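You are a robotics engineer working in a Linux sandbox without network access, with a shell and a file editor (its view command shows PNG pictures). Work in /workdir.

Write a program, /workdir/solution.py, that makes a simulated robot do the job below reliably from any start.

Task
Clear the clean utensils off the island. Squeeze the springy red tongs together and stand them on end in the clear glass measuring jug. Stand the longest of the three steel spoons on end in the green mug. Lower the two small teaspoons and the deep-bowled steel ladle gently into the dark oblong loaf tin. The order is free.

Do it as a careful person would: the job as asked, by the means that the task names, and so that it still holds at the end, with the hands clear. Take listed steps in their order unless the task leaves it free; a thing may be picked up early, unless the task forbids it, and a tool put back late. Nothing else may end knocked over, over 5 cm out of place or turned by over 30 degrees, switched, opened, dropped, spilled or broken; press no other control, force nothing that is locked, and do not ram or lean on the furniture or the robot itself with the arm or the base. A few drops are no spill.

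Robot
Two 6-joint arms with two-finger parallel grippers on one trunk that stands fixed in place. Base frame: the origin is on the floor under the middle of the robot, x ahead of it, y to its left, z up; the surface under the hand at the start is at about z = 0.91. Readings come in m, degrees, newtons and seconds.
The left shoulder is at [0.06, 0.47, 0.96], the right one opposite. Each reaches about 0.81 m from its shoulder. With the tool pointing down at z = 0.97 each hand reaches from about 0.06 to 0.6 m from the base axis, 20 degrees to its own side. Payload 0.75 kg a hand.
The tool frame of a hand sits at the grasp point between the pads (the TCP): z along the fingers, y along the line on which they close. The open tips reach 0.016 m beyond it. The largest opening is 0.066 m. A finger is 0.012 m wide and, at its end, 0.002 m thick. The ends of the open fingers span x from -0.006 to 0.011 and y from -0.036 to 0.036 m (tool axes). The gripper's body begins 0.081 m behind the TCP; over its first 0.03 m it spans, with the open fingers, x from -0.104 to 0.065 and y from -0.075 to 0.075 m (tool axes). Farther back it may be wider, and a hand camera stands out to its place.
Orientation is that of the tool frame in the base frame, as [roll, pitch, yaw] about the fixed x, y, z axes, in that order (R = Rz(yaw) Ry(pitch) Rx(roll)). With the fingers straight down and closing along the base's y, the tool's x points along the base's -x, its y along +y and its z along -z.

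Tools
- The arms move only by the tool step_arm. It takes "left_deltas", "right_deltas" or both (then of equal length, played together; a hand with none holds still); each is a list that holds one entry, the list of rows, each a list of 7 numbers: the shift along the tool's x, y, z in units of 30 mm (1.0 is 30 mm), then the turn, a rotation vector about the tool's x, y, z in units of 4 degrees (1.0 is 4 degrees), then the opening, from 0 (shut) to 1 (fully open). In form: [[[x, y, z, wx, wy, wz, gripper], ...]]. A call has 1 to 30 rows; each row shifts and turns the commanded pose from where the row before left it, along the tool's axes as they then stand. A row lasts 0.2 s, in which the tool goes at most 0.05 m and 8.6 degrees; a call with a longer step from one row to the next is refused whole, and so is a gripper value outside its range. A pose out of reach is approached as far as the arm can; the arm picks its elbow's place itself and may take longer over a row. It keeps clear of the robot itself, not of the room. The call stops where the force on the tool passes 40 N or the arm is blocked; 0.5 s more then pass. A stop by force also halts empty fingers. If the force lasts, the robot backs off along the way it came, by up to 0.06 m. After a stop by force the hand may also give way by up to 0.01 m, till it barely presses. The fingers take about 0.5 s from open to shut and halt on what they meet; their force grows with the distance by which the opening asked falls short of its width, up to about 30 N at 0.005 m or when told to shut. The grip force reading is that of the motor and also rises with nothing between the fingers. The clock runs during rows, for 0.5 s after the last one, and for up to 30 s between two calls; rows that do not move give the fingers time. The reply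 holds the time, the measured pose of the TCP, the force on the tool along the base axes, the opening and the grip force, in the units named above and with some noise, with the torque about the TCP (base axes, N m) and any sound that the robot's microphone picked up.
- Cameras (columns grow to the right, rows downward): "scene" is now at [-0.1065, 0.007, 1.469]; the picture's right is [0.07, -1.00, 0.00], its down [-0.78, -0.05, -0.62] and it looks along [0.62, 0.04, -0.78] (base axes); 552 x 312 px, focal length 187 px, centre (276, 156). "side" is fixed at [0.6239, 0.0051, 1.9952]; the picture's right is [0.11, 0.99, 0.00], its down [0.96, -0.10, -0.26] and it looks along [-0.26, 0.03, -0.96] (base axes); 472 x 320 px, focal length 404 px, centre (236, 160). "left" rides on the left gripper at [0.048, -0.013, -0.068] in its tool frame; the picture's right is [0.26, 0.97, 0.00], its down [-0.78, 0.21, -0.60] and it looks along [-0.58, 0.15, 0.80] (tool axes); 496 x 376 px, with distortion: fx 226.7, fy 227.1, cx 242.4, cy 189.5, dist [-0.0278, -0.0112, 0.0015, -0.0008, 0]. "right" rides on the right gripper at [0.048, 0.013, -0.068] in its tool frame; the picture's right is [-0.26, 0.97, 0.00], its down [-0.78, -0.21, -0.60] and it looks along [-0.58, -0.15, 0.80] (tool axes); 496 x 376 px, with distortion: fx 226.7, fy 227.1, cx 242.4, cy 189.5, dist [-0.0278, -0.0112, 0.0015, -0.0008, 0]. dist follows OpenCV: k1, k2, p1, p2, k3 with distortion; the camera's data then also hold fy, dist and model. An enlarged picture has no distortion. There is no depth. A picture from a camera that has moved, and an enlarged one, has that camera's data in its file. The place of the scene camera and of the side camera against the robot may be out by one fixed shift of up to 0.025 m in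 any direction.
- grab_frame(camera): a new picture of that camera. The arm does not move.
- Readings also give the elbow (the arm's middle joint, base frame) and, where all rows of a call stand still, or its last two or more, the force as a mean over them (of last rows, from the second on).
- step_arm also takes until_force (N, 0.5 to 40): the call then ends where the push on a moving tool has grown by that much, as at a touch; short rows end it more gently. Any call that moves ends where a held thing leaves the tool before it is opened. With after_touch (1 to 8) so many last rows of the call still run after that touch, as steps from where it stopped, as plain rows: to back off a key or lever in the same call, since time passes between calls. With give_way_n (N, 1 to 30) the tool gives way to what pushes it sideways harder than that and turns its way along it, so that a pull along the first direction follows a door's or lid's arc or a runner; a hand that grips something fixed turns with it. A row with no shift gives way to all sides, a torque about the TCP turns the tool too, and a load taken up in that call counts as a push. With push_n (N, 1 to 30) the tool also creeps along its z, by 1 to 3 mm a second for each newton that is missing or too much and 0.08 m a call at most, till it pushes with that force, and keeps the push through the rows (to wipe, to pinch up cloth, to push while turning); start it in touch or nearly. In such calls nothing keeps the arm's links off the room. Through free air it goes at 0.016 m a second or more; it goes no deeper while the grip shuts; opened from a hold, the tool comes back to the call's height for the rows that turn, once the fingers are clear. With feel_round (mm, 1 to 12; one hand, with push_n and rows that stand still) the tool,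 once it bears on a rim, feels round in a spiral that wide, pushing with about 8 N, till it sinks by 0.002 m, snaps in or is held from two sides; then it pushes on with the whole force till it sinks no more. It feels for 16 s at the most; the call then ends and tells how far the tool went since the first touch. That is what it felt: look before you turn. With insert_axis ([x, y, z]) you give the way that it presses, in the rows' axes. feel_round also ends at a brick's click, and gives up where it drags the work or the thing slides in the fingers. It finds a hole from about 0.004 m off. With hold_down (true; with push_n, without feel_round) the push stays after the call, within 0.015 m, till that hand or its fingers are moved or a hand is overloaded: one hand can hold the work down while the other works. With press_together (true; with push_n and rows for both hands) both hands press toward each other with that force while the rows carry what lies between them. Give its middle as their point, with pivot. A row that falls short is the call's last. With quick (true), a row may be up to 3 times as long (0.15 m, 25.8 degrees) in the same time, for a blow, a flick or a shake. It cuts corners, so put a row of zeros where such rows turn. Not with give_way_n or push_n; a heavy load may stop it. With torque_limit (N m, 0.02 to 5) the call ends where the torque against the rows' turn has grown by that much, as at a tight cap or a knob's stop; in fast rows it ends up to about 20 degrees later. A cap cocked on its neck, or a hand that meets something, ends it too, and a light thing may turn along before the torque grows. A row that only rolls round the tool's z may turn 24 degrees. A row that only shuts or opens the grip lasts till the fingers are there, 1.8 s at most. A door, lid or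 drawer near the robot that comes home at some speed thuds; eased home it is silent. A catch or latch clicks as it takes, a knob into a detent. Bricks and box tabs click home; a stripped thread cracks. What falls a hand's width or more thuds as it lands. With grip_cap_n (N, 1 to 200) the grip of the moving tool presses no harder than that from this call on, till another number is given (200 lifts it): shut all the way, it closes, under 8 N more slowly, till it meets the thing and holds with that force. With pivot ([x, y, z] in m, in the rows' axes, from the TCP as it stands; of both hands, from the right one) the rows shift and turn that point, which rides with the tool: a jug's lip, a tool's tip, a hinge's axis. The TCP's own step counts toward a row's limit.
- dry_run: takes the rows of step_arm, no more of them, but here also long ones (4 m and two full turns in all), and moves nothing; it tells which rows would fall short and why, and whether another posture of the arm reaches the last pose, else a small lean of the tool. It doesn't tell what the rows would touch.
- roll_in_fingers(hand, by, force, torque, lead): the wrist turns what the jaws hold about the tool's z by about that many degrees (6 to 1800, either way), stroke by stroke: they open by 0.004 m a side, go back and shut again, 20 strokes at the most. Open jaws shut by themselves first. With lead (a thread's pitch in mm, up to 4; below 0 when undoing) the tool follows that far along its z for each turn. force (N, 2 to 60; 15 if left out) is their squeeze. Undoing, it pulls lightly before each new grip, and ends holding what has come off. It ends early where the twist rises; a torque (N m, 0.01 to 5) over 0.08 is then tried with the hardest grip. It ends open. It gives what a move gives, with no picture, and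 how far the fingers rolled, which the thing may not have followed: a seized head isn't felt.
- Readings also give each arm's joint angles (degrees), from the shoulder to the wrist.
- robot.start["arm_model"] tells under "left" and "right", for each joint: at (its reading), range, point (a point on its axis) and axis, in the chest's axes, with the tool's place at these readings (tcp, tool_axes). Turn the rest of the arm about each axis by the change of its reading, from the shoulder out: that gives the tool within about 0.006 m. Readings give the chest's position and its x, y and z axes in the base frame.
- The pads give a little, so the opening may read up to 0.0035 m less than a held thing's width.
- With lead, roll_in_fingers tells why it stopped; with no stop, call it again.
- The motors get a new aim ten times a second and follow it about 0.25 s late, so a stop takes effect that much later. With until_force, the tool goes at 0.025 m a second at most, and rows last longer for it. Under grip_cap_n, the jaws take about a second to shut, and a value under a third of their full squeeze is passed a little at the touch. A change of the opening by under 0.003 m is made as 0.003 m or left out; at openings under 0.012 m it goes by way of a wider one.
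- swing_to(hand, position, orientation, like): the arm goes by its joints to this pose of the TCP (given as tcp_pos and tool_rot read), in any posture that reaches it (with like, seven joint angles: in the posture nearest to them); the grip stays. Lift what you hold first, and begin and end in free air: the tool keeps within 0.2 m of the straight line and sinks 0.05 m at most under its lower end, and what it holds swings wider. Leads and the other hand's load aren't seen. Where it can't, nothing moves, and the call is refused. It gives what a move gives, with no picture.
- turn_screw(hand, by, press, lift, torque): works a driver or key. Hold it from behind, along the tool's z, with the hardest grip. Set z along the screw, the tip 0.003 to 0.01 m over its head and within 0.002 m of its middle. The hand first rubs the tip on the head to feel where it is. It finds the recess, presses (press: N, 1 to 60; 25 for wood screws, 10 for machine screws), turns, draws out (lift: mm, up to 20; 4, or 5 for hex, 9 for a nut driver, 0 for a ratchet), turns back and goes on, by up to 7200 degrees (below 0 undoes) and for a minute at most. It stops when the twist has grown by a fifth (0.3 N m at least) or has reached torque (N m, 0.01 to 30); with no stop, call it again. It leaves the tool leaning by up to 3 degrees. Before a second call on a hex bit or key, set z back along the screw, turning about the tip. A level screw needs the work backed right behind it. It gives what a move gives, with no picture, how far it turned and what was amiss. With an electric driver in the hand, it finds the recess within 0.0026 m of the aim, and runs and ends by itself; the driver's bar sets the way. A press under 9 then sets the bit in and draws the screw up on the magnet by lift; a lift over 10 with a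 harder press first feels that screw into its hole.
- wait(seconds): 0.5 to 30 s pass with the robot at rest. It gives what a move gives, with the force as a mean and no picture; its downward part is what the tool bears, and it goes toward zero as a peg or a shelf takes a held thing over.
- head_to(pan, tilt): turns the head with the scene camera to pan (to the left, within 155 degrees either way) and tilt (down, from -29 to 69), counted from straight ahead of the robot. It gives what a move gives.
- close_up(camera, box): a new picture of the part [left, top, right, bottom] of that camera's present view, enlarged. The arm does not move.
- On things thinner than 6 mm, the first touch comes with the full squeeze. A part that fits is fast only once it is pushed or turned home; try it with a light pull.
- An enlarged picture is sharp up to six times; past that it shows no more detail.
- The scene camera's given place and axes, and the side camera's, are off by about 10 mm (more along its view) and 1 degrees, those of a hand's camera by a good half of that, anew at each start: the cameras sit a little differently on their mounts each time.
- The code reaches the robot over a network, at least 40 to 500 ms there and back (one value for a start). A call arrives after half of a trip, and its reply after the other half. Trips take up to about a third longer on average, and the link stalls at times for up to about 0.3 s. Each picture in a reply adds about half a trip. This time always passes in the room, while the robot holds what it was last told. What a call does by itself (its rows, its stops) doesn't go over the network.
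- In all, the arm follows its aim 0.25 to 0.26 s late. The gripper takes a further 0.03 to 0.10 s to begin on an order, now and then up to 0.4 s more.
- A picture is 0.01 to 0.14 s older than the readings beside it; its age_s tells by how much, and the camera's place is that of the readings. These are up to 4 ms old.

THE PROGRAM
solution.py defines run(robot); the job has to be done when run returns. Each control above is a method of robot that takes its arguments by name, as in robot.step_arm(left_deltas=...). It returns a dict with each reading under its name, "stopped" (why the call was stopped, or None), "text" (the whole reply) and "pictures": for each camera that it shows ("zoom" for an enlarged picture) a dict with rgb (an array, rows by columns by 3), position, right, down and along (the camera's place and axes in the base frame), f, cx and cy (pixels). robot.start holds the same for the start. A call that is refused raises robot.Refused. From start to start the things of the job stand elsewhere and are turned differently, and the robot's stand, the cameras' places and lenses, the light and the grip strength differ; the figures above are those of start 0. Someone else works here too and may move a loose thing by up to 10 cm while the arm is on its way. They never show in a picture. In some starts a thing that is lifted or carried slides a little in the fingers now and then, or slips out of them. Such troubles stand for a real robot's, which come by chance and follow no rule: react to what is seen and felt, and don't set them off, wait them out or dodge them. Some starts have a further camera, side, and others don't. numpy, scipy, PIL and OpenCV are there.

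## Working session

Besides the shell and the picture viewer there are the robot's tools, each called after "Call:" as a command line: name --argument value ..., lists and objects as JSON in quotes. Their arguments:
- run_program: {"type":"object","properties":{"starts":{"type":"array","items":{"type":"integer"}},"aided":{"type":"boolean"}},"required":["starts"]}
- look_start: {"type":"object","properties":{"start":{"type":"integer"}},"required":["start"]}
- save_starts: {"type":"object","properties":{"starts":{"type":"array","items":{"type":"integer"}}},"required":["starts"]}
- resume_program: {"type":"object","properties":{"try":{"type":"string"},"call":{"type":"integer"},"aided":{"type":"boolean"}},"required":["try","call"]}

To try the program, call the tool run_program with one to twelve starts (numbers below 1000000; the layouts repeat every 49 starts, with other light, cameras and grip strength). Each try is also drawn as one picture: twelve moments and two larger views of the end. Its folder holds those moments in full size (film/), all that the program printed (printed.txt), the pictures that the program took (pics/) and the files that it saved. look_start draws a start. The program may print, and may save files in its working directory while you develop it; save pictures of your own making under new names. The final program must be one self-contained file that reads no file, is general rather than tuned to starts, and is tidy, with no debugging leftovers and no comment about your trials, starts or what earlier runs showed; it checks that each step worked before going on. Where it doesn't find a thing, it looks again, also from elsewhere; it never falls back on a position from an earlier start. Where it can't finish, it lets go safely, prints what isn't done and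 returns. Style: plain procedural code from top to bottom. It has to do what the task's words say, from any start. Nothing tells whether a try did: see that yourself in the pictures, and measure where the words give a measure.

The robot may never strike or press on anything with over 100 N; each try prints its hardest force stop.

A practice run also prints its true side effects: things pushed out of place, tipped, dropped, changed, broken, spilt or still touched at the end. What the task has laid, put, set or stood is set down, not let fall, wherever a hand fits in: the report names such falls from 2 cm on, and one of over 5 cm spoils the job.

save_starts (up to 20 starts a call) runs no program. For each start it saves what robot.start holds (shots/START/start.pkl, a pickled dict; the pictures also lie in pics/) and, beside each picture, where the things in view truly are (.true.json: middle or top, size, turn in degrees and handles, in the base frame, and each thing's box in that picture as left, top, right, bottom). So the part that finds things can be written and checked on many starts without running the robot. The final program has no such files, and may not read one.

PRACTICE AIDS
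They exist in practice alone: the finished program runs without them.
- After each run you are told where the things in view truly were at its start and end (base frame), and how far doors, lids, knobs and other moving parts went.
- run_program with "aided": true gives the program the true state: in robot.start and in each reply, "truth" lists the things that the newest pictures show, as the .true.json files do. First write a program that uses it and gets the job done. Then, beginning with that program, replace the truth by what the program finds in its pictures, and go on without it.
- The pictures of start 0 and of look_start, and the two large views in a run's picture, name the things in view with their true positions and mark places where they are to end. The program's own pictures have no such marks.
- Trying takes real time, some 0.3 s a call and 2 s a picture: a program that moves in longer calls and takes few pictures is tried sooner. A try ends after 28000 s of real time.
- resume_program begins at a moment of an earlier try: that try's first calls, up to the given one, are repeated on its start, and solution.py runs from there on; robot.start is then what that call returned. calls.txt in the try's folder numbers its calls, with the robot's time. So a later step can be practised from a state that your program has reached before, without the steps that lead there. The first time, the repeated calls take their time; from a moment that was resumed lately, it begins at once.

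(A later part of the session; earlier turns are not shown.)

```bash
cd /workdir && cat src/p6.py src/p7.py
```

```text
# ---------------------------------------------------------------- looking

COUNTS = {"tin": 1, "mug": 1, "tongs": 1, "jug": 1, "ladle": 1, "spoon": 1, "teaspoon": 2}
# The score from which a fit is taken for the thing.
SURE = {"tin": 0.6, "mug": 0.5, "tongs": 0.33, "jug": 0.42, "ladle": 0.48, "spoon": 0.53, "teaspoon": 0.46}
# Postures of the right arm from which its camera surveys the table; the first angle counts from
# the direction of the things. The left arm mirrors them.
SURVEY_POSTURES = radians([[0, 6, 64, 0, 106, -20], [33, 13, 64, -41, 86, -80], [-32, 24, 52, 50, 81, 115],
                           [-8, -10, 99, 38, 29, 119], [0, 15, 67, 0, 38, 160]])


def hand_camera(arm):
    return tool_pose(arm) @ arm.mount @ arm.seat


def without_fingers(view, arm):
    return without(view, *[carried(tool_pose(arm), [
        [0.0025 + edge * (0.012 + 0.25 * back), side * (arm.width / 2 + out), 0.021 - back]
        for back in (0, 0.08) for edge in (-1, 1) for out in (-0.004, 0.008 + 0.3 * back)]) for side in (-1, 1)])


def without_arm(view, arm):
    elbow, wrist, tool = (arm.base @ frame for frame in chain(arm, arm.joints + arm.offsets))
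    links = np.array([shoulder(arm), place_of(elbow), place_of(wrist), place_of(tool @ pose(z=-0.14))])
    balls = np.vstack([finger_balls(arm.width), body_balls(arm)])
    centres = np.vstack([carried(tool, balls[:, :3]), between(links, np.linspace(0, 3, 40))])
    radii, seen = np.r_[balls[:, 3] * 1.25 + 0.005, np.full(40, 0.045)], view.seen.copy()
    for pixel, radius, depth in zip(pixels_of(view, centres), radii, carried(inv(view.camera), centres)[:, 2]):
        if depth > 0.1:
            cv2.circle(seen, pixel.astype(int).tolist(), int(view.focal * radius / depth), 0, -1)
    return altered(view, seen=seen)


def take_view(world, arm=None, box=None):
    """A picture from the head or from an arm's camera, whole or enlarged, with the robot left out."""
    name, camera = (arm.name, hand_camera(arm)) if arm else ("scene", world.head)
    if box:
        view = make_view(world.robot.close_up(camera=name, box=box)["pictures"]["zoom"], camera)
    else:
        view = make_view(world.robot.grab_frame(camera=name)["pictures"][name], camera)
    for each in world.arms.values():
        view = without_fingers(view, each) if each is arm else without_arm(view, each)
    return altered(view, arm=arm, box=box, credit=0.0)


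def close_view(world, point, half_width, arm=None):
    """An enlarged picture round a point."""
    lens = world.robot.start["pictures"][arm.name if arm else "scene"]
    size = np.array(lens["rgb"].shape[1::-1])
    local = carried(inv(hand_camera(arm) if arm else world.head), [point])[0]
    half = np.clip(half_width * lens["f"] / max(local[2], 0.05) / size[0], 1 / 12, 0.49) * size
    middle = np.clip([lens["cx"], lens["cy"]] + lens["f"] * local[:2] / max(local[2], 0.05), half, size - half)
    return take_view(world, arm, [int(round(value)) for value in np.r_[middle - half, middle + half]])


def retaken(world, views):
    return [take_view(world, view.arm, view.box) for view in views]


def of_kind(world, *kinds):
    return [thing for thing in world.things if thing.kind in kinds]


def missing(world):
    return [kind for kind, count in COUNTS.items() for _ in range(count - len(of_kind(world, kind)))]


def forget(world, thing):
    """Strike a thing off the map, so that it is searched for again."""
    world.things = [other for other in world.things if other is not thing]
    world.last_seen.append(place_of(thing.pose))


def collides(world, thing):
    """Whether a thing lying here would reach into the mug or the jug."""
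    body = carried(thing.pose, body_points(model_of(thing)))[:, :2]
    return any(norm(body - vessel.pose[:2, 3], axis=1).min() < 0.028 for vessel in of_kind(world, *ROUND))


def find(world, kind, views):
    """Search these views for one more thing of a kind; the likely places get a closer look.
    What has come to lie among other things may show better in a view of the changes alone."""
    undisturbed = not world.last_seen
    guesses = [(guess.score + view.credit, guess, view) for view in views
               for guess in candidates(without_things(view, world.things), kind, 4, undisturbed)
               if guess.score > 0.6 * SURE[kind] and not collides(world, guess)]
    fits = []
    for promise, guess, view in sorted(guesses, key=lambda entry: -entry[0]):
        if len(fits) == 3 or any(fit.score > promise + 0.06 for fit in fits):
            break
        if any(norm(place_of(guess.pose - fit.pose)) < 0.015 and guess.pose[:3, 0] @ fit.pose[:3, 0] > 0.9
               for fit in fits):
            continue
        close = close_view(world, place_of(guess.pose) + [0, 0, RIM.get(kind, 0.02) / 2], 0.23, view.arm)
        close = without_things(close, world.things)
        fit = identify(close, guess, undisturbed)
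        if view.credit and kind in STEEL and guess.score > fit.score + 0.05:
            fit, close = guess, view
        fit.score += view.credit - 0.2 * wrong_size(close, fit)
        if kind in ROUND:
            turn_to_handle(close, fit)
        fits.append(fit)
    best = max(fits, key=lambda fit: fit.score, default=None)
    note("find", kind, views[0].arm and views[0].arm.name, sorted([round(g[0], 2) for g in guesses])[::-1][:4], [round(f.score, 2) for f in fits], best and (np.round(place_of(best.pose), 3), best.roll))  #DEV
    if best and best.score > SURE[kind]:
        world.things.append(best)


def level_head(world):
    """Take the first overviews, and the head camera's true height from the size at which it sees the tin."""
    world.first_views = [close_view(world, [0.5, y, TABLE], 0.47) for y in (-0.2, 0.2)]
    guesses = [fit_lying(view, guess, 0.006, 0.025)
               for view in world.first_views for guess in candidates(view, "tin", 3)]
    note("tins", [(round(g.score, 2), np.round(place_of(g.pose), 3)) for g in guesses])  #DEV
    if guesses:
        guess = max(guesses, key=lambda guess: guess.score)
        view = close_view(world, place_of(guess.pose) + [0, 0, 0.05], 0.23)
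        fit = max((fit_lying(view, guess, 0.004, 0.015) for _ in range(4)), key=lambda fit: fit.score)
        note("level", round(fit.score, 2), round(fit.pose[2, 3] - TABLE, 4))  #DEV
        if fit.score > SURE["tin"]:
            world.head = lifted(world.head, TABLE - fit.pose[2, 3])


def is_there(view, thing):
    """Whether the thing is at its mapped place, as far as this view can tell."""
    fit = fit_lying(view, thing, 0.003, least=0.4, keep_roll=True)
    in_sight = match(view, model_of(thing), facing(view, thing.kind, thing.pose))[1]
    moved = norm(place_of(handle_of(fit) - handle_of(thing)))
    note("there", thing.kind, round(fit.score, 2), round(in_sight, 2), round(moved, 4))  #DEV
    return in_sight < 0.4 or (fit.score > 0.75 * SURE[thing.kind] and moved < 0.01)


def survey(world):
    """Bring the map up to date. What was moved or dropped shows as new, which counts in its favour."""
    world.views = retaken(world, world.first_views)
    filled = [VESSEL_FOR[thing.kind] for thing in of_kind(world, "spoon", "tongs") if thing.placed]
    for thing in [thing for thing in world.things if not thing.placed and thing.kind not in filled]:
        covers = [other for other in world.things if other is not thing and thing.kind not in VESSELS
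                  and (other.placed or other.kind in ("tin", "mug"))]
        view = max(world.views, key=lambda view: match(view, model_of(thing), facing(view, thing.kind, thing.pose))[1])
        if not is_there(without_things(view, covers), thing):
            forget(world, thing)
    changes = [altered(only_new(view, first), credit=0.1) for view, first in zip(world.views, world.first_views)]
    for kind in missing(world):
        find(world, kind, world.views + changes)


def take_sighting(world, arm):
    """Improve the arm's calibration with what its camera sees of the mapped things."""
    view = take_view(world, arm)
    points, quality = register(view, [thing for thing in world.things if not thing.placed])
    note("sighting", arm.name, round(quality, 2), len(points), np.round(place_of(view.camera) - place_of(hand_camera(arm)), 4))  #DEV
    if quality > 0.29 and len(points) >= 10:
        local = carried(inv(view.camera), points)
        arm.sightings.append((arm.joints, points, local[:, :2] / local[:, 2:]))
        calibrate(arm)
        for vessel in of_kind(world, *ROUND):
            turn_to_handle(view, vessel)


def calibrate_arm(world, arm):
    """Take sightings in postures that bring every joint into play."""
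    middle = np.mean([place_of(thing.pose) for thing in world.things] + [[0.45, 0.2 * SIDE[arm.name], 0]], 0)
    bearing, mirror = np.arctan2(*(middle - shoulder(arm))[1::-1]), -SIDE[arm.name]
    for posture in SURVEY_POSTURES * [mirror, 1, 1, mirror, 1, mirror] + [bearing, 0, 0, 0, 0, 0]:
        move(world, arm, [posture], 0.95)
        take_sighting(world, arm)
    stand_by(world, arm)
    take_sighting(world, arm)


def hover_over(world, arm, point):
    """Hold the hand camera high over a point, or as near to that as the arm comes."""
    way = np.asarray(point)[:2] - shoulder(arm)[:2]
    bearing, distance = np.arctan2(way[1], way[0]), np.clip(norm(way) - 0.08, 0.25, 0.48)
    tool = pose(*shoulder(arm)[:2], yaw=bearing) @ pose(distance, 0, TABLE + 0.22, roll=pi, yaw=pi)
    arm.opening = FULLY_OPEN
    travel(world, arm, np.clip(joints_for(arm, tool @ pose(pitch=radians(15))), JOINT_LOW, JOINT_HIGH))


def look_around(world):
    """Search with the hand cameras for what the head camera can't find, first where things were last seen."""
    spread_out = [(x, side * y) for x, y in ((0.5, 0.3), (0.45, 0.05), (0.3, 0.15)) for side in (-1, 1)]
    for x, y, *_ in world.last_seen[:-3:-1] + spread_out:
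        if missing(world):
            arm, other = (world.arms[name] for name in sorted(SIDE, key=lambda name: -SIDE[name] * y))
            stand_by(world, other)
            hover_over(world, arm, [x, y])
            view = take_view(world, arm)
            for kind in missing(world):
                find(world, kind, [view])


def stand_by(world, arm, watched=(0.5, 0.0, TABLE)):
    """Wait at the side, out of the head camera's view, with the hand camera on a point."""
    spot = np.array([0.3, 0.44 * SIDE[arm.name], 1.23])
    x, y, z = watched - spot
    tool = pose(*spot, pitch=pi / 2 + np.arctan2(-z, np.hypot(x, y)) + radians(30), yaw=np.arctan2(y, x))
    tool = tool @ pose(roll=radians(10) * SIDE[arm.name])
    goal = np.clip(joints_for(arm, tool), JOINT_LOW, JOINT_HIGH)
    arm.opening = FULLY_OPEN
    if abs(goal - arm.joints).max() > radians(7):
        travel(world, arm, goal)


# ---------------------------------------------------------------- picking and placing

def look_again(world, arm, item, near):
    """Correct the item's pose with the hand camera; someone may have moved it meanwhile."""
    others = [thing for thing in world.things if thing is not item and thing.kind != "jug"]
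    view, spread = without_things(take_view(world, arm), others), 0.004 if near else 0.01
    fit = fit_lying(view, item, spread, least=0.3, keep_roll=near)
    moved = norm(place_of(handle_of(fit) - handle_of(item)))
    note("look", spread, item.kind, round(fit.score, 2), fit.roll, np.round(place_of(fit.pose - item.pose), 4))  #DEV
    keep("look", views=[view], kind=item.kind, pose=fit.pose, roll=fit.roll, guess=item.pose, guess_roll=item.roll, score=fit.score, spread=spread)  #DEV
    if fit.score < (0.33 if item.kind in world.failures else 0.45) or moved > 2.5 * spread:
        forget(world, item)
        raise Trouble(f"there is no sign of the {item.kind} at the mapped place")
    item.pose, item.roll = fit.pose, fit.roll


def check_grip(arm, item, hold):
    if not (0.008 if item.kind == "tongs" and not hold.leg else EMPTY) < arm.width < hold.width:
        raise Trouble(f"the fingers aren't holding the {item.kind}")


def rolls_in_hand(arm, item):
    """A flat handle is held by its edges or, if the fingers are nearly shut, by its faces."""
    if item.kind in STEEL and arm.width < 0.3 * HOLDS[item.kind].width:
        return SIDEWAYS
    return [pi if item.roll == pi else 0]


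def pick(world, plan, item):
    """Home in on the item with the hand camera, feel for the table and shut the fingers on the handle."""
    arm, hold = plan.arm, plan.hold

    def grasp():
        return grasp_pose(handle_of(item, hold.leg), hold, plan.flip, plan.grasp)

    far, near = look_poses(item.pose, grasp(), plan.flip)
    balls = np.vstack([hand_balls(arm), finger_balls(hold.opening)])
    travel(world, arm, joints_for(arm, pose(*sidestep(world, arm, item, balls, near, [place_of(far - near)])) @ far))
    look_again(world, arm, item, near=False)
    arm.opening = hold.opening + 0.006
    move_straight(world, arm, look_poses(item.pose, grasp(), plan.flip)[1])
    look_again(world, arm, item, near=True)
    arm.opening = hold.opening
    for height in (0.03, 0.013):
        move_straight(world, arm, lifted(grasp(), height), 0.2)
        note("down", np.round(place_of(tool_pose(arm)) - place_of(lifted(grasp(), height)), 4))  #DEV
        if norm(place_of(tool_pose(arm) - lifted(grasp(), height))) > 0.013:
            raise Trouble(f"something is in the fingers' way to the {item.kind}")
    tips = carried(tool_pose(arm), line([-0.0045, 0.0095] * 2, np.repeat([-0.5, 0.5], 2) * arm.opening, FINGER_LENGTH))
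    floor = TABLE + (0.005 if item.kind == "tongs" else -0.002)
    left = lower(world, arm, tool_pose(arm)[2, 3] - tips[:, 2].min() + floor)
    tool = tool_pose(arm)
    note("touch", round(left, 4), np.round(place_of(tool) - place_of(grasp()), 4))  #DEV
    if left > (0.018 if item.kind in world.failures else 0.009):
        raise Trouble(f"the fingers didn't get down beside the {item.kind}")
    arm.squeeze = FIRM
    set_opening(world, arm, 0)
    note("shut", arm.width, np.round(place_of(tool_pose(arm)) - place_of(tool), 4))  #DEV
    check_grip(arm, item, hold)
    handle = in_hand(tool, handle_of(item, hold.leg))
    item.roll = min(rolls_in_hand(arm, item), key=lambda roll: abs(roll - item.roll))
    arm.load, arm.hold, arm.picked_at = item, hold, tool
    arm.grip = handle @ inv(handle_line(item.kind, item.roll, hold.leg))
    keep("grip", arm=arm.name, kind=item.kind, grip=arm.grip, tool=tool)  #DEV


def lift(world, arm, height):
    """Raise the load off the table, first drawing it out from under a rim or a handle if need be."""
    tool = tool_pose(arm)
    aside = pose(*sidestep(world, arm, arm.load, hand_balls(arm), tool, line(0, 0, [0.012, height])))
    if place_of(aside).any():
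        move_straight(world, arm, lifted(aside @ tool, 0.012), 0.2)
    move_straight(world, arm, lifted(aside @ tool, height), 0.4)
    check_grip(arm, arm.load, arm.hold)


def measure_grip(arm, views, earlier):
    """See from outside how the load has slid, swung or rolled in the fingers; gives how far it has moved."""
    item, tool, grip = arm.load, tool_pose(arm), arm.grip
    check_grip(arm, item, arm.hold)
    changes = [only_new(view, before) for view, before in zip(views, earlier)]
    handle, fits = grip @ handle_line(item.kind, item.roll), []
    starts = [(slide, 0, 0, swing, 0) for slide in (-0.02, 0, 0.025, 0.05) for swing in np.linspace(-1.2, 1.2, 9)]
    for roll in rolls_in_hand(arm, item):
        model = TONGS_SHUT if item.kind == "tongs" else MODELS[item.kind][roll]
        model = model[(model[:, 7] > 0) | (abs(model[:, 1]) < 0.012)]

        def grips(rows):
            slide, aside, out, swing, skew = np.moveaxis(rows, -1, 0)
            slip = PADS @ pose(0, aside, out, pitch=swing) @ pose(yaw=skew) @ inv(PADS)
            return slip @ handle @ pose(slide) @ inv(handle_line(item.kind, roll))

        def rate(rows, radius):
            doubt = abs(rows) @ [2.5, 0, 0, 0.15, 0.7] + 2200 * (rows[:, 1:3] ** 2).sum(-1)
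            return sum(match(view, model, tool @ grips(rows), radius)[0] for view in changes) - doubt

        best, score = search(rate, starts, [0.015, 0.003, 0.003, 0.3, 0.05], [6] * 5 + [3] * 7, 900)
        note("held", item.kind, roll, arm.width, round(score, 2), round(rate(np.zeros((1, 5)), 3)[0], 2), np.round(best * [1000, 1000, 1000, 57.3, 57.3]))  #DEV
        fits.append((score, grips(best), roll))
        if roll == item.roll:
            fits.append((rate(np.zeros((1, 5)), 3)[0] + 0.05, grip, roll))
    _, arm.grip, item.roll = max(fits, key=lambda fit: fit[0])
    keep("held", views=views, before=earlier, kind=item.kind, roll=item.roll, tool=tool, grip=grip, fit=arm.grip, score=score)  #DEV
    return norm(carried(arm.grip - grip, body_points(held_model(arm))), axis=1).max()


def let_go(world, arm, opening):
    arm.load = None
    set_opening(world, arm, opening, 4)


def lay_down(world, arm, rest):
    """Put what the hand holds on the table, with the tool at this pose."""
    droop = over(TABLE, carried(rest @ arm.grip, body_points(held_model(arm)))[:, 2].min())
    if norm(place_of(rest - tool_pose(arm))[:2]) > 0.02:
        travel(world, arm, joints_for(arm, lifted(rest, droop + 0.05)))
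    move_straight(world, arm, lifted(rest, droop + 0.014), 0.25)
    lower(world, arm, rest[2, 3] + 0.001)
    let_go(world, arm, arm.hold.release)
    rise(world, arm, LIFT)


def shift(world, item, vessel):
    """Move an item that is hemmed in or too far away to where it can be gripped well."""
    spot = free_spot(world, item, vessel)
    plan = plan_shift(world, item, spot)
    note("shift", item.kind, np.round(place_of(item.pose), 3), np.round(place_of(spot), 3), round(plan.cost, 1), plan.cost < 1e9 and (plan.arm.name, plan.flip, plan.hold.leg, np.round(plan.grasp, 3)))  #DEV
    if plan.cost > 80:
        raise Trouble(f"neither hand can get at the {item.kind}")
    pick(world, plan, item)
    lift(world, plan.arm, 0.03)
    lay_down(world, plan.arm, spot @ inv(plan.arm.grip))
    item.pose = spot


def bring_over(world, arm, vessel, earlier, limit):
    """Hold the load just above the vessel, however it lies in the fingers; gives the figures for putting it in."""
    for _ in range(4):
        figures, cost = plan_placing(world, arm, vessel)
        note("placing", round(cost, 1), np.round(figures, 3))  #DEV
        if cost > limit:
            break
        above = item_stages(vessel, arm.load.kind, figures)[0] @ inv(arm.grip)
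        travel(world, arm, joints_for(arm, above), SWINGS if vessel.kind in ROUND else (0,))
        views = retaken(world, earlier)
        moved = measure_grip(arm, views, earlier)
        if not any(is_there(view, vessel) for view in views):
            forget(world, vessel)
            raise Trouble(f"there is no sign of the {vessel.kind} at the mapped place")
        if moved < 0.015:
            return figures
    raise Trouble(f"the fingers have a bad hold on the {arm.load.kind}")


def put_in(world, arm, vessel, figures):
    """Lower the load until it bears, let go and draw the fingers back."""
    item = arm.load
    above, halfway, rest = item_stages(vessel, item.kind, figures) @ inv(arm.grip)
    for tool in (above, halfway, lifted(rest, 0.016)):
        if not attempt(world, move_straight, arm, tool, 0.22) or tool_pose(arm)[2, 3] > tool[2, 3] + 0.01:
            attempt(world, rise, arm, tool_pose(arm)[2, 3] - tool[2, 3] + 0.004)
            break
        note("in", np.round(place_of(tool_pose(arm) - tool), 4), arm.upward_force, arm.width)  #DEV
    left = lower(world, arm, rest[2, 3] - 0.006) if arm.width > EMPTY else 0
    if left > 0.032 and arm.width > EMPTY:
        arm.squeeze = FIRM
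        move_straight(world, arm, above, 0.3)
        raise Trouble(f"the {item.kind} won't go down into the {vessel.kind}")
    note("set down", round(tool_pose(arm)[2, 3] - rest[2, 3] + 0.006, 4), np.round(place_of(tool_pose(arm)) - place_of(rest), 4), arm.width)  #DEV
    item.pose, item.placed = tool_pose(arm) @ arm.grip, True
    let_go(world, arm, arm.hold.release)
    if vessel.kind == "tin":
        rise(world, arm, above[2, 3] + 0.015 - tool_pose(arm)[2, 3])
    else:
        move_straight(world, arm, tool_pose(arm) @ pose(z=-0.07), 0.3)


def check_inside(world, item, vessel, figures, views):
    """Find the item where it has come to rest in the vessel."""
    model, starts, spread = model_of(item), figures, [0.012, 0.012, 0.04, 0.3, 0.12]
    if vessel.kind in ROUND:
        model = model[model[:, 0] < END[item.kind] - RIM[vessel.kind] - 0.01]
        starts, spread = line(np.arange(0, 2 * pi, 0.5), radians(22), 0), [0.5, 0.1, 0.1]

    def rate(rows, radius):
        poses = item_stages(vessel, item.kind, rows)[2]
        return np.mean([match(view, model, poses, radius, 0)[0] for view in views], 0) / over(model[:, 7], 0).sum()

    best, score = search(rate, starts, spread, [6, 6, 6, 3, 3, 3, 3], 900)
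    item.pose = item_stages(vessel, item.kind, best)[2]
    note("inside", item.kind, round(score, 2), np.round(best - figures, 3))  #DEV
    keep("inside", views=views, kind=item.kind, roll=item.roll, vessel=vessel, pose=item.pose, figures=figures, score=score)  #DEV
    if score < 0.15:
        forget(world, item)
        raise Trouble(f"there is no sign of the {item.kind} in the {vessel.kind}")


def put_away(world, item, vessel):
    """Take one item to its vessel, or first to a better place if it is hard to get at."""
    plan = plan_job(world, item, vessel)
    note("plan", item.kind, round(plan.cost, 1), round(plan.picking, 1), plan.cost < 1e9 and (plan.arm.name, plan.flip, round(plan.grasp[0], 3), np.round(degrees(plan.grasp[1:]))))  #DEV
    if plan.picking > (11, 25, 60)[min(world.shifts.count(item.kind), 2)]:
        world.shifts.append(item.kind)
        shift(world, item, vessel)
        return
    if plan.cost > 150:
        raise Trouble(f"neither arm can take the {item.kind} to the {vessel.kind}")
    arm, helper = sorted(world.arms.values(), key=lambda arm: arm is not plan.arm)
    spots = place_of(item.pose) + [0, 0, LIFT], place_of(vessel.pose) + [0, 0, RIM[vessel.kind] + 0.03]
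    stand_by(world, helper, np.mean(spots, 0))
    over_item, over_vessel = ([close_view(world, spot, 0.27), close_view(world, spot, 0.2, helper)] for spot in spots)
    pick(world, plan, item)
    lift(world, arm, LIFT)
    measure_grip(arm, retaken(world, over_item), over_item)
    figures = bring_over(world, arm, vessel, over_vessel, plan.cost + 20 if vessel.kind == "tin" else 150)
    put_in(world, arm, vessel, figures)
    if vessel.kind == "tin":
        set_opening(world, arm, FULLY_OPEN)
        check_inside(world, item, vessel, figures, [take_view(world, arm)])
    else:
        stand_by(world, arm)
        check_inside(world, item, vessel, figures, list(map(only_new, retaken(world, over_vessel), over_vessel)))


def clear_hand(world, arm):
    """Put back what the hand still holds and take the arm out of the way."""
    if arm.load and arm.width > EMPTY:
        arm.squeeze = FIRM
        rise(world, arm, over(TABLE + 0.12, tool_pose(arm)[2, 3]))
        lay_down(world, arm, arm.picked_at)
    elif arm.load:
        arm.load.pose = tool_pose(arm)
        forget(world, arm.load)
        arm.load = None
    if arm.opening < 0.01:
        set_opening(world, arm, arm.width + 0.014)
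    if tool_pose(arm)[2, 3] < TABLE + 0.1:
        rise(world, arm, TABLE + 0.13 - tool_pose(arm)[2, 3])
    stand_by(world, arm)


def attempt(world, step, *arguments):
    """Carry out a step; tells whether it went through, and says why if it didn't."""
    try:
        step(world, *arguments)
    except (Trouble, world.robot.Refused) as trouble:
        note("TROUBLE", trouble)  #DEV
        print(f"Setback: {trouble}.")
        return False
    return True


def clear_hands(world):
    for arm in sorted(world.arms.values(), key=lambda arm: arm.load is None):
        for _ in range(3):
            if attempt(world, clear_hand, arm):
                break


def set_up(robot):
    """Start the records, take the arms out of the view and aim the head at the island."""
    world = SimpleNamespace(robot=robot, things=[], arms={}, shifts=[], failures=[], last_seen=[])
    for name in SIDE:
        tool = pose(*robot.start[name + "_tcp_pos"], *radians(robot.start[name + "_tool_rot"]))
        world.arms[name] = SimpleNamespace(
            name=name, base=np.eye(4), offsets=np.zeros(6), seat=np.eye(4), sightings=[], load=None, squeeze=FIRM,
            mount=inv(tool) @ given_camera(robot.start["pictures"][name]), opening=FULLY_OPEN, directions=np.zeros(6))
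    read(world, robot.start)
    for arm in world.arms.values():
        arm.aim = arm.joints
    clear_hands(world)
    robot.head_to(pan=0, tilt=45)
    world.head = given_camera(robot.grab_frame(camera="scene")["pictures"]["scene"])
    return world


def next_item(world):
    """The utensil to do next: those for the tin first, and one that gave trouble after the others."""
    waiting = [thing for kind, vessel in VESSEL_FOR.items() for thing in of_kind(world, kind)
               if not thing.placed and of_kind(world, vessel) and world.failures.count(kind) < 5 * COUNTS[kind]]
    return min(waiting, key=lambda thing: world.failures.count(thing.kind) // (2 * COUNTS[thing.kind]), default=None)


def run(robot):
    """Map the island, calibrate the arms and put the utensils away one by one."""
    world = set_up(robot)
    level_head(world)
    survey(world)
    keep("map", things=world.things, head=world.head)  #DEV
    for arm in world.arms.values():
        for _ in range(2):
            if world.things and not is_calibrated(arm):
                attempt(world, calibrate_arm, arm)
                clear_hands(world)
        note("arm", np.round(degrees(arm.offsets), 1), np.round(place_of(arm.seat), 4))  #DEV
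        keep("arm", arm=arm)  #DEV
    searches = 0
    for _ in range(40):
        item = next_item(world)
        if item:
            if not attempt(world, put_away, item, of_kind(world, VESSEL_FOR[item.kind])[0]):
                world.failures.append(item.kind)
        elif missing(world) and searches < 3:
            searches += 1
            attempt(world, look_around)
        else:
            break
        clear_hands(world)
        if item:
            survey(world)
    for kind, vessel in VESSEL_FOR.items():
        if sum(thing.placed for thing in of_kind(world, kind)) < COUNTS[kind]:
            print(f"Not done: putting the {kind} in the {vessel}.")
```

```bash
cd /workdir && cat src/p1.py src/p4.py
```

```text
"""Clear the utensils off the island: teaspoons and ladle into the loaf tin, the long spoon
into the mug, the tongs into the measuring jug.

The things are found by fitting outline models to the head camera's pictures. Each arm is then
calibrated against that map with its own camera. Every utensil is looked at again before it is
gripped, measured in the hand before it goes in, set down by touch and checked afterwards.
Lengths are in metres, angles in radians, poses are 4 x 4 matrices (often stacks of them).
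"""
from itertools import product
from types import SimpleNamespace

import cv2
import numpy as np
from numpy import degrees, pi, radians
from numpy.linalg import inv, norm
from scipy.optimize import least_squares
from scipy.spatial import cKDTree
from scipy.spatial.transform import Rotation

TABLE = 0.91
RANDOM = np.random.default_rng(0)


class Trouble(Exception):
    """A step did not work out; the message says which."""


# ---------------------------------------------------------------- geometry

def pose(x=0.0, y=0.0, z=0.0, roll=0.0, pitch=0.0, yaw=0.0):
    """The pose with this position and these turns about x, y and z; arrays give a stack."""
    values = np.stack(np.broadcast_arrays(x, y, z, roll, pitch, yaw), -1).astype(float)
    flat = values.reshape(-1, 6)
    result = np.tile(np.eye(4), (len(flat), 1, 1))
    result[:, :3, :3] = Rotation.from_euler("xyz", flat[:, 3:]).as_matrix()
    result[:, :3, 3] = flat[:, :3]
    return result.reshape(values.shape[:-1] + (4, 4))


def place_of(frame):
    return frame[..., :3, 3]


def lifted(frame, height):
    return pose(z=height) @ frame


def carried(frame, points):
    """Points given in a frame (or in each of a stack), in the frame's parent."""
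    return np.asarray(points) @ np.swapaxes(frame[..., :3, :3], -1, -2) + frame[..., None, :3, 3]


def step_between(start, end):
    """Shift and rotation vector from one pose to another, in the first one's axes."""
    change = inv(start) @ end
    return place_of(change), Rotation.from_matrix(change[..., :3, :3]).as_rotvec()


def over(value, limit):
    """By how much a value exceeds a limit, or 0."""
    return np.maximum(value - limit, 0)


def between(knots, places):
    """Rows interpolated between the knots, at fractional row numbers."""
    return np.stack([np.interp(places, np.arange(len(knots)), column) for column in knots.T], -1)


def altered(record, **changes):
    """A copy of a record with some fields changed."""
    return SimpleNamespace(**{**vars(record), **changes})


def search(rate, start, spread, levels, count=200):
    """Evolve parameter rows towards the highest rate(rows, level); gives the best and its rate."""
    best = np.atleast_2d(start).astype(float)
    for done, level in enumerate(levels):
        first, second, third = best[RANDOM.integers(len(best), size=(3, count))]
        noise = RANDOM.normal(size=first.shape) * spread * 0.03 ** (done / (len(levels) - 1))
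        rows = np.vstack([best, first + (second - third) * RANDOM.uniform(0, 0.7, (count, 1)) + noise])
        rates = rate(rows, level)
        best = rows[np.argsort(-rates)[:max(12, count // 40)]]
    return best[0], rates.max()


# ---------------------------------------------------------------- the arms' kinematics

SIDE = {"left": 1, "right": -1}
JOINT_SIGNS = {"left": np.array([-1, 1, 1, -1, 1, -1]), "right": np.ones(6)}
JOINT_ZEROS = radians([0, 11.31, -11.31, 0, 0, 0])
JOINT_LOW = radians([-100, -60, 15, -150, 14, -167])
JOINT_HIGH = radians([100, 79, 160, 150, 120, 167])
UPPER_ARM, FOREARM, HAND = 0.30594, 0.3, 0.2


def shoulder(arm):
    return np.array([0.06, 0.47 * SIDE[arm.name], 0.96])


def within_range(joints):
    """Plans keep to JOINT_LOW and JOINT_HIGH; corrections on the way may go a little further."""
    return np.clip(joints, JOINT_LOW - radians(6), JOINT_HIGH + radians(6))


def chain(arm, joints):
    """Poses of elbow, wrist and tool for these joint angles, on an ideal arm."""
    swing, dip, bend, twist, flex, spin = np.moveaxis(joints, -1, 0)
    elbow = pose(*shoulder(arm), pitch=dip, yaw=swing) @ pose(z=UPPER_ARM)
    wrist = elbow @ pose(pitch=bend) @ pose(z=FOREARM)
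    return elbow, wrist, wrist @ pose(pitch=flex, yaw=twist) @ pose(z=HAND, yaw=spin)


def tool_pose(arm, joints=None):
    """Where the calibrated arm's tool is in the map at these joint readings (or at present)."""
    return arm.base @ chain(arm, (arm.joints if joints is None else joints) + arm.offsets)[2]


def joints_for(arm, tool):
    """Joint readings for a tool pose. Far out the tool leans about its TCP to keep the elbow bent."""
    tool = inv(arm.base) @ tool
    point = place_of(tool) - shoulder(arm)
    distance = norm(point, axis=-1, keepdims=True)
    reach = np.clip(distance - 0.162, 0.58, 0.598)
    allowed = np.arccos(np.clip((distance ** 2 + HAND ** 2 - reach ** 2) / (2 * distance * HAND), -1, 1))
    angle = np.arccos(np.clip((tool[..., :3, 2] * point).sum(-1, keepdims=True) / distance, -1, 1))
    axis = np.cross(tool[..., :3, 2], point)
    lean = axis / (norm(axis, axis=-1, keepdims=True) + 1e-9) * over(angle, allowed)
    axes = Rotation.from_rotvec(lean.reshape(-1, 3)).as_matrix().reshape(lean.shape + (3,)) @ tool[..., :3, :3]
    x, y, z = np.moveaxis(point - HAND * axes[..., 2], -1, 0)
    span = np.minimum(x * x + y * y + z * z, reach[..., 0] ** 2)
    bend = np.arccos(np.clip((span - UPPER_ARM ** 2 - FOREARM ** 2) / (2 * UPPER_ARM * FOREARM), -1, 1))
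    swing = np.arctan2(y, x)
    dip = np.arctan2(np.hypot(x, y), z) - np.arctan2(FOREARM * np.sin(bend), UPPER_ARM + FOREARM * np.cos(bend))
    rest = np.swapaxes(pose(pitch=dip + bend, yaw=swing)[..., :3, :3], -1, -2) @ axes
    twist = np.arctan2(rest[..., 1, 2], rest[..., 0, 2])
    flex = np.arccos(np.clip(rest[..., 2, 2], -1, 1))
    spin = np.arctan2(rest[..., 2, 1], -rest[..., 2, 0])
    return (np.stack([swing, dip, bend, twist, flex, spin], -1) - arm.offsets + pi) % (2 * pi) - pi


# ---------------------------------------------------------------- moving

FULLY_OPEN, EMPTY = 0.066, 0.0006
FIRM, GENTLE = 200, 7
FINGER_LENGTH = 0.016


def read(world, reply):
    for name, arm in world.arms.items():
        arm.joints = radians(np.delete(reply[name + "_joint angles"], 2)) * JOINT_SIGNS[name] + JOINT_ZEROS
        arm.width, arm.upward_force = reply[name + "_width"], reply[name + "_wrist_force"][2]


def send(world, arm, shifts, turns, openings):
    """Play rows on one arm; gives why it stopped, if it did."""
    rows = np.c_[shifts / 0.03, degrees(turns) / 4, np.broadcast_to(openings, len(shifts)) / FULLY_OPEN]
    for first in range(0, len(rows), 30):
        deltas = {arm.name + "_deltas": [rows[first:first + 30].tolist()]}
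        reply = world.robot.step_arm(grip_cap_n=arm.squeeze, **deltas)
        read(world, reply)
        if reply["stopped"]:
            arm.aim = arm.joints
            return reply["stopped"]
    return None


def drag(joints, directions):
    """How far sag and friction leave each joint from its aim after moving in these directions."""
    load = np.sin(joints[..., 1:2])
    sag = np.array([0, 0.86, 0.25, 0, 0, 0]) + np.array([0, 1.2, 0.12, 0, 0, 0]) * load
    friction = np.array([0.22, 0.95, 0.5, 0.37, 0.27, 0.27]) + np.array([0, 0.45, -0.1, 0, 0, 0]) * load
    return radians(sag - friction * directions)


def row_sizes(poses):
    """The steps between poses as shares of the longest row allowed."""
    shifts, turns = step_between(poses[:-1], poses[1:])
    return np.maximum(norm(shifts, axis=1) / 0.048, norm(turns, axis=1) / radians(8.3))


def follow(world, arm, path, pace):
    """Run through these joint readings with an eased start and end; gives why it stopped, if it did."""
    knots = np.vstack([arm.joints, path])
    fine = np.linspace(0, len(knots) - 1, 20 * len(knots))
    effort = np.r_[0, np.cumsum(row_sizes(chain(arm, between(knots, fine))[2]) + 1e-9)]
    count = int(effort[-1] / pace) + 3
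    speeds = np.minimum(3, 1 + np.minimum(np.arange(count), np.arange(count)[::-1]))
    stations = between(knots, np.interp(np.cumsum(speeds) / speeds.sum() * effort[-1], effort, fine))
    aims = [arm.aim]
    for before, station in zip(np.vstack([arm.joints, stations]), stations):
        arm.directions = np.where(abs(station - before) > radians(0.02), np.sign(station - before), arm.directions)
        aim = station - drag(station, arm.directions)
        parts = int(row_sizes(chain(arm, np.array([aims[-1], aim]))[2])[0]) + 1
        aims += list(np.linspace(aims[-1], aim, parts + 1)[1:])
    poses = chain(arm, np.array(aims))[2]
    stopped = send(world, arm, *step_between(poses[:-1], poses[1:]), arm.opening)
    if not stopped:
        arm.aim = arm.joints - drag(arm.joints, arm.directions)
    return stopped


def straight(arm, target):
    """Joint readings along the straight line from where the tool is to the target."""
    start = tool_pose(arm)
    way, turn = step_between(start, target)
    shares = np.linspace(0, 1, 9)[1:, None]
    steps = pose(*(shares * way).T)
    steps[:, :3, :3] = Rotation.from_rotvec(shares * turn).as_matrix()
    return within_range(np.unwrap(np.vstack([arm.joints, joints_for(arm, start @ steps)]), axis=0)[1:])


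def move(world, arm, path, pace=0.9):
    """Follow a path to its end. On a nearly straight arm mere friction reads as a force stop."""
    knots = np.vstack([arm.joints, path])
    places = np.linspace(0, len(knots) - 1, 20 * len(knots))
    for _ in range(3):
        passed = places[norm(between(knots, places) - arm.joints, axis=1).argmin()]
        stopped = follow(world, arm, knots[min(int(passed) + 1, len(knots) - 1):], pace)
        if not stopped:
            return
        if "force" not in stopped or arm.joints[2] > radians(42):
            break
    raise Trouble(f"the {arm.name} arm was {stopped}")


def move_straight(world, arm, target, pace=0.5):
    move(world, arm, straight(arm, target), pace)


def rise(world, arm, height):
    move_straight(world, arm, lifted(tool_pose(arm), height), 0.4)


def lower(world, arm, height):
    """Ease the TCP down to a height in short steps; gives what is left where something bears first.
    A flat handle is held gently meanwhile, so that it can't snap over between the fingers."""
    touch, behind, widest = np.clip(arm.upward_force, 6, 20) + 5, 0, arm.width
    if arm.load and arm.load.kind in STEEL:
        arm.squeeze = GENTLE
    for _ in range(40):
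        start, widest = tool_pose(arm), max(widest, arm.width)
        step = min(start[2, 3] - height, 0.005) + 0.0007
        if step < 0.0017 or (arm.load and arm.width < widest - 0.0008):
            break
        if follow(world, arm, straight(arm, lifted(start, -step)), 0.1):
            break
        lag = step - (start[2, 3] - tool_pose(arm)[2, 3])
        behind = behind + lag if lag > 0.0015 else 0
        note("lower", round(step, 4), round(step - lag, 4), arm.upward_force, arm.width)  #DEV
        if behind > 0.007 or arm.upward_force > touch + (0 if behind else 4):
            relief = tool_pose(arm)[2:3, :3] * np.clip(behind - 0.001, 0.001, 0.005)
            send(world, arm, relief, np.zeros((1, 3)), arm.opening)
            note("relieved", round(behind, 4), arm.upward_force)  #DEV
            break
    return tool_pose(arm)[2, 3] - height


def set_opening(world, arm, opening, steps=1):
    """Open or shut the fingers; a stop by force halts them, so the order is repeated then."""
    arm.opening, still = opening, np.zeros((steps, 3))
    for _ in range(3):
        if not send(world, arm, still, still, np.linspace(np.clip(arm.width, 0, FULLY_OPEN), opening, steps + 1)[1:]):
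            return
```

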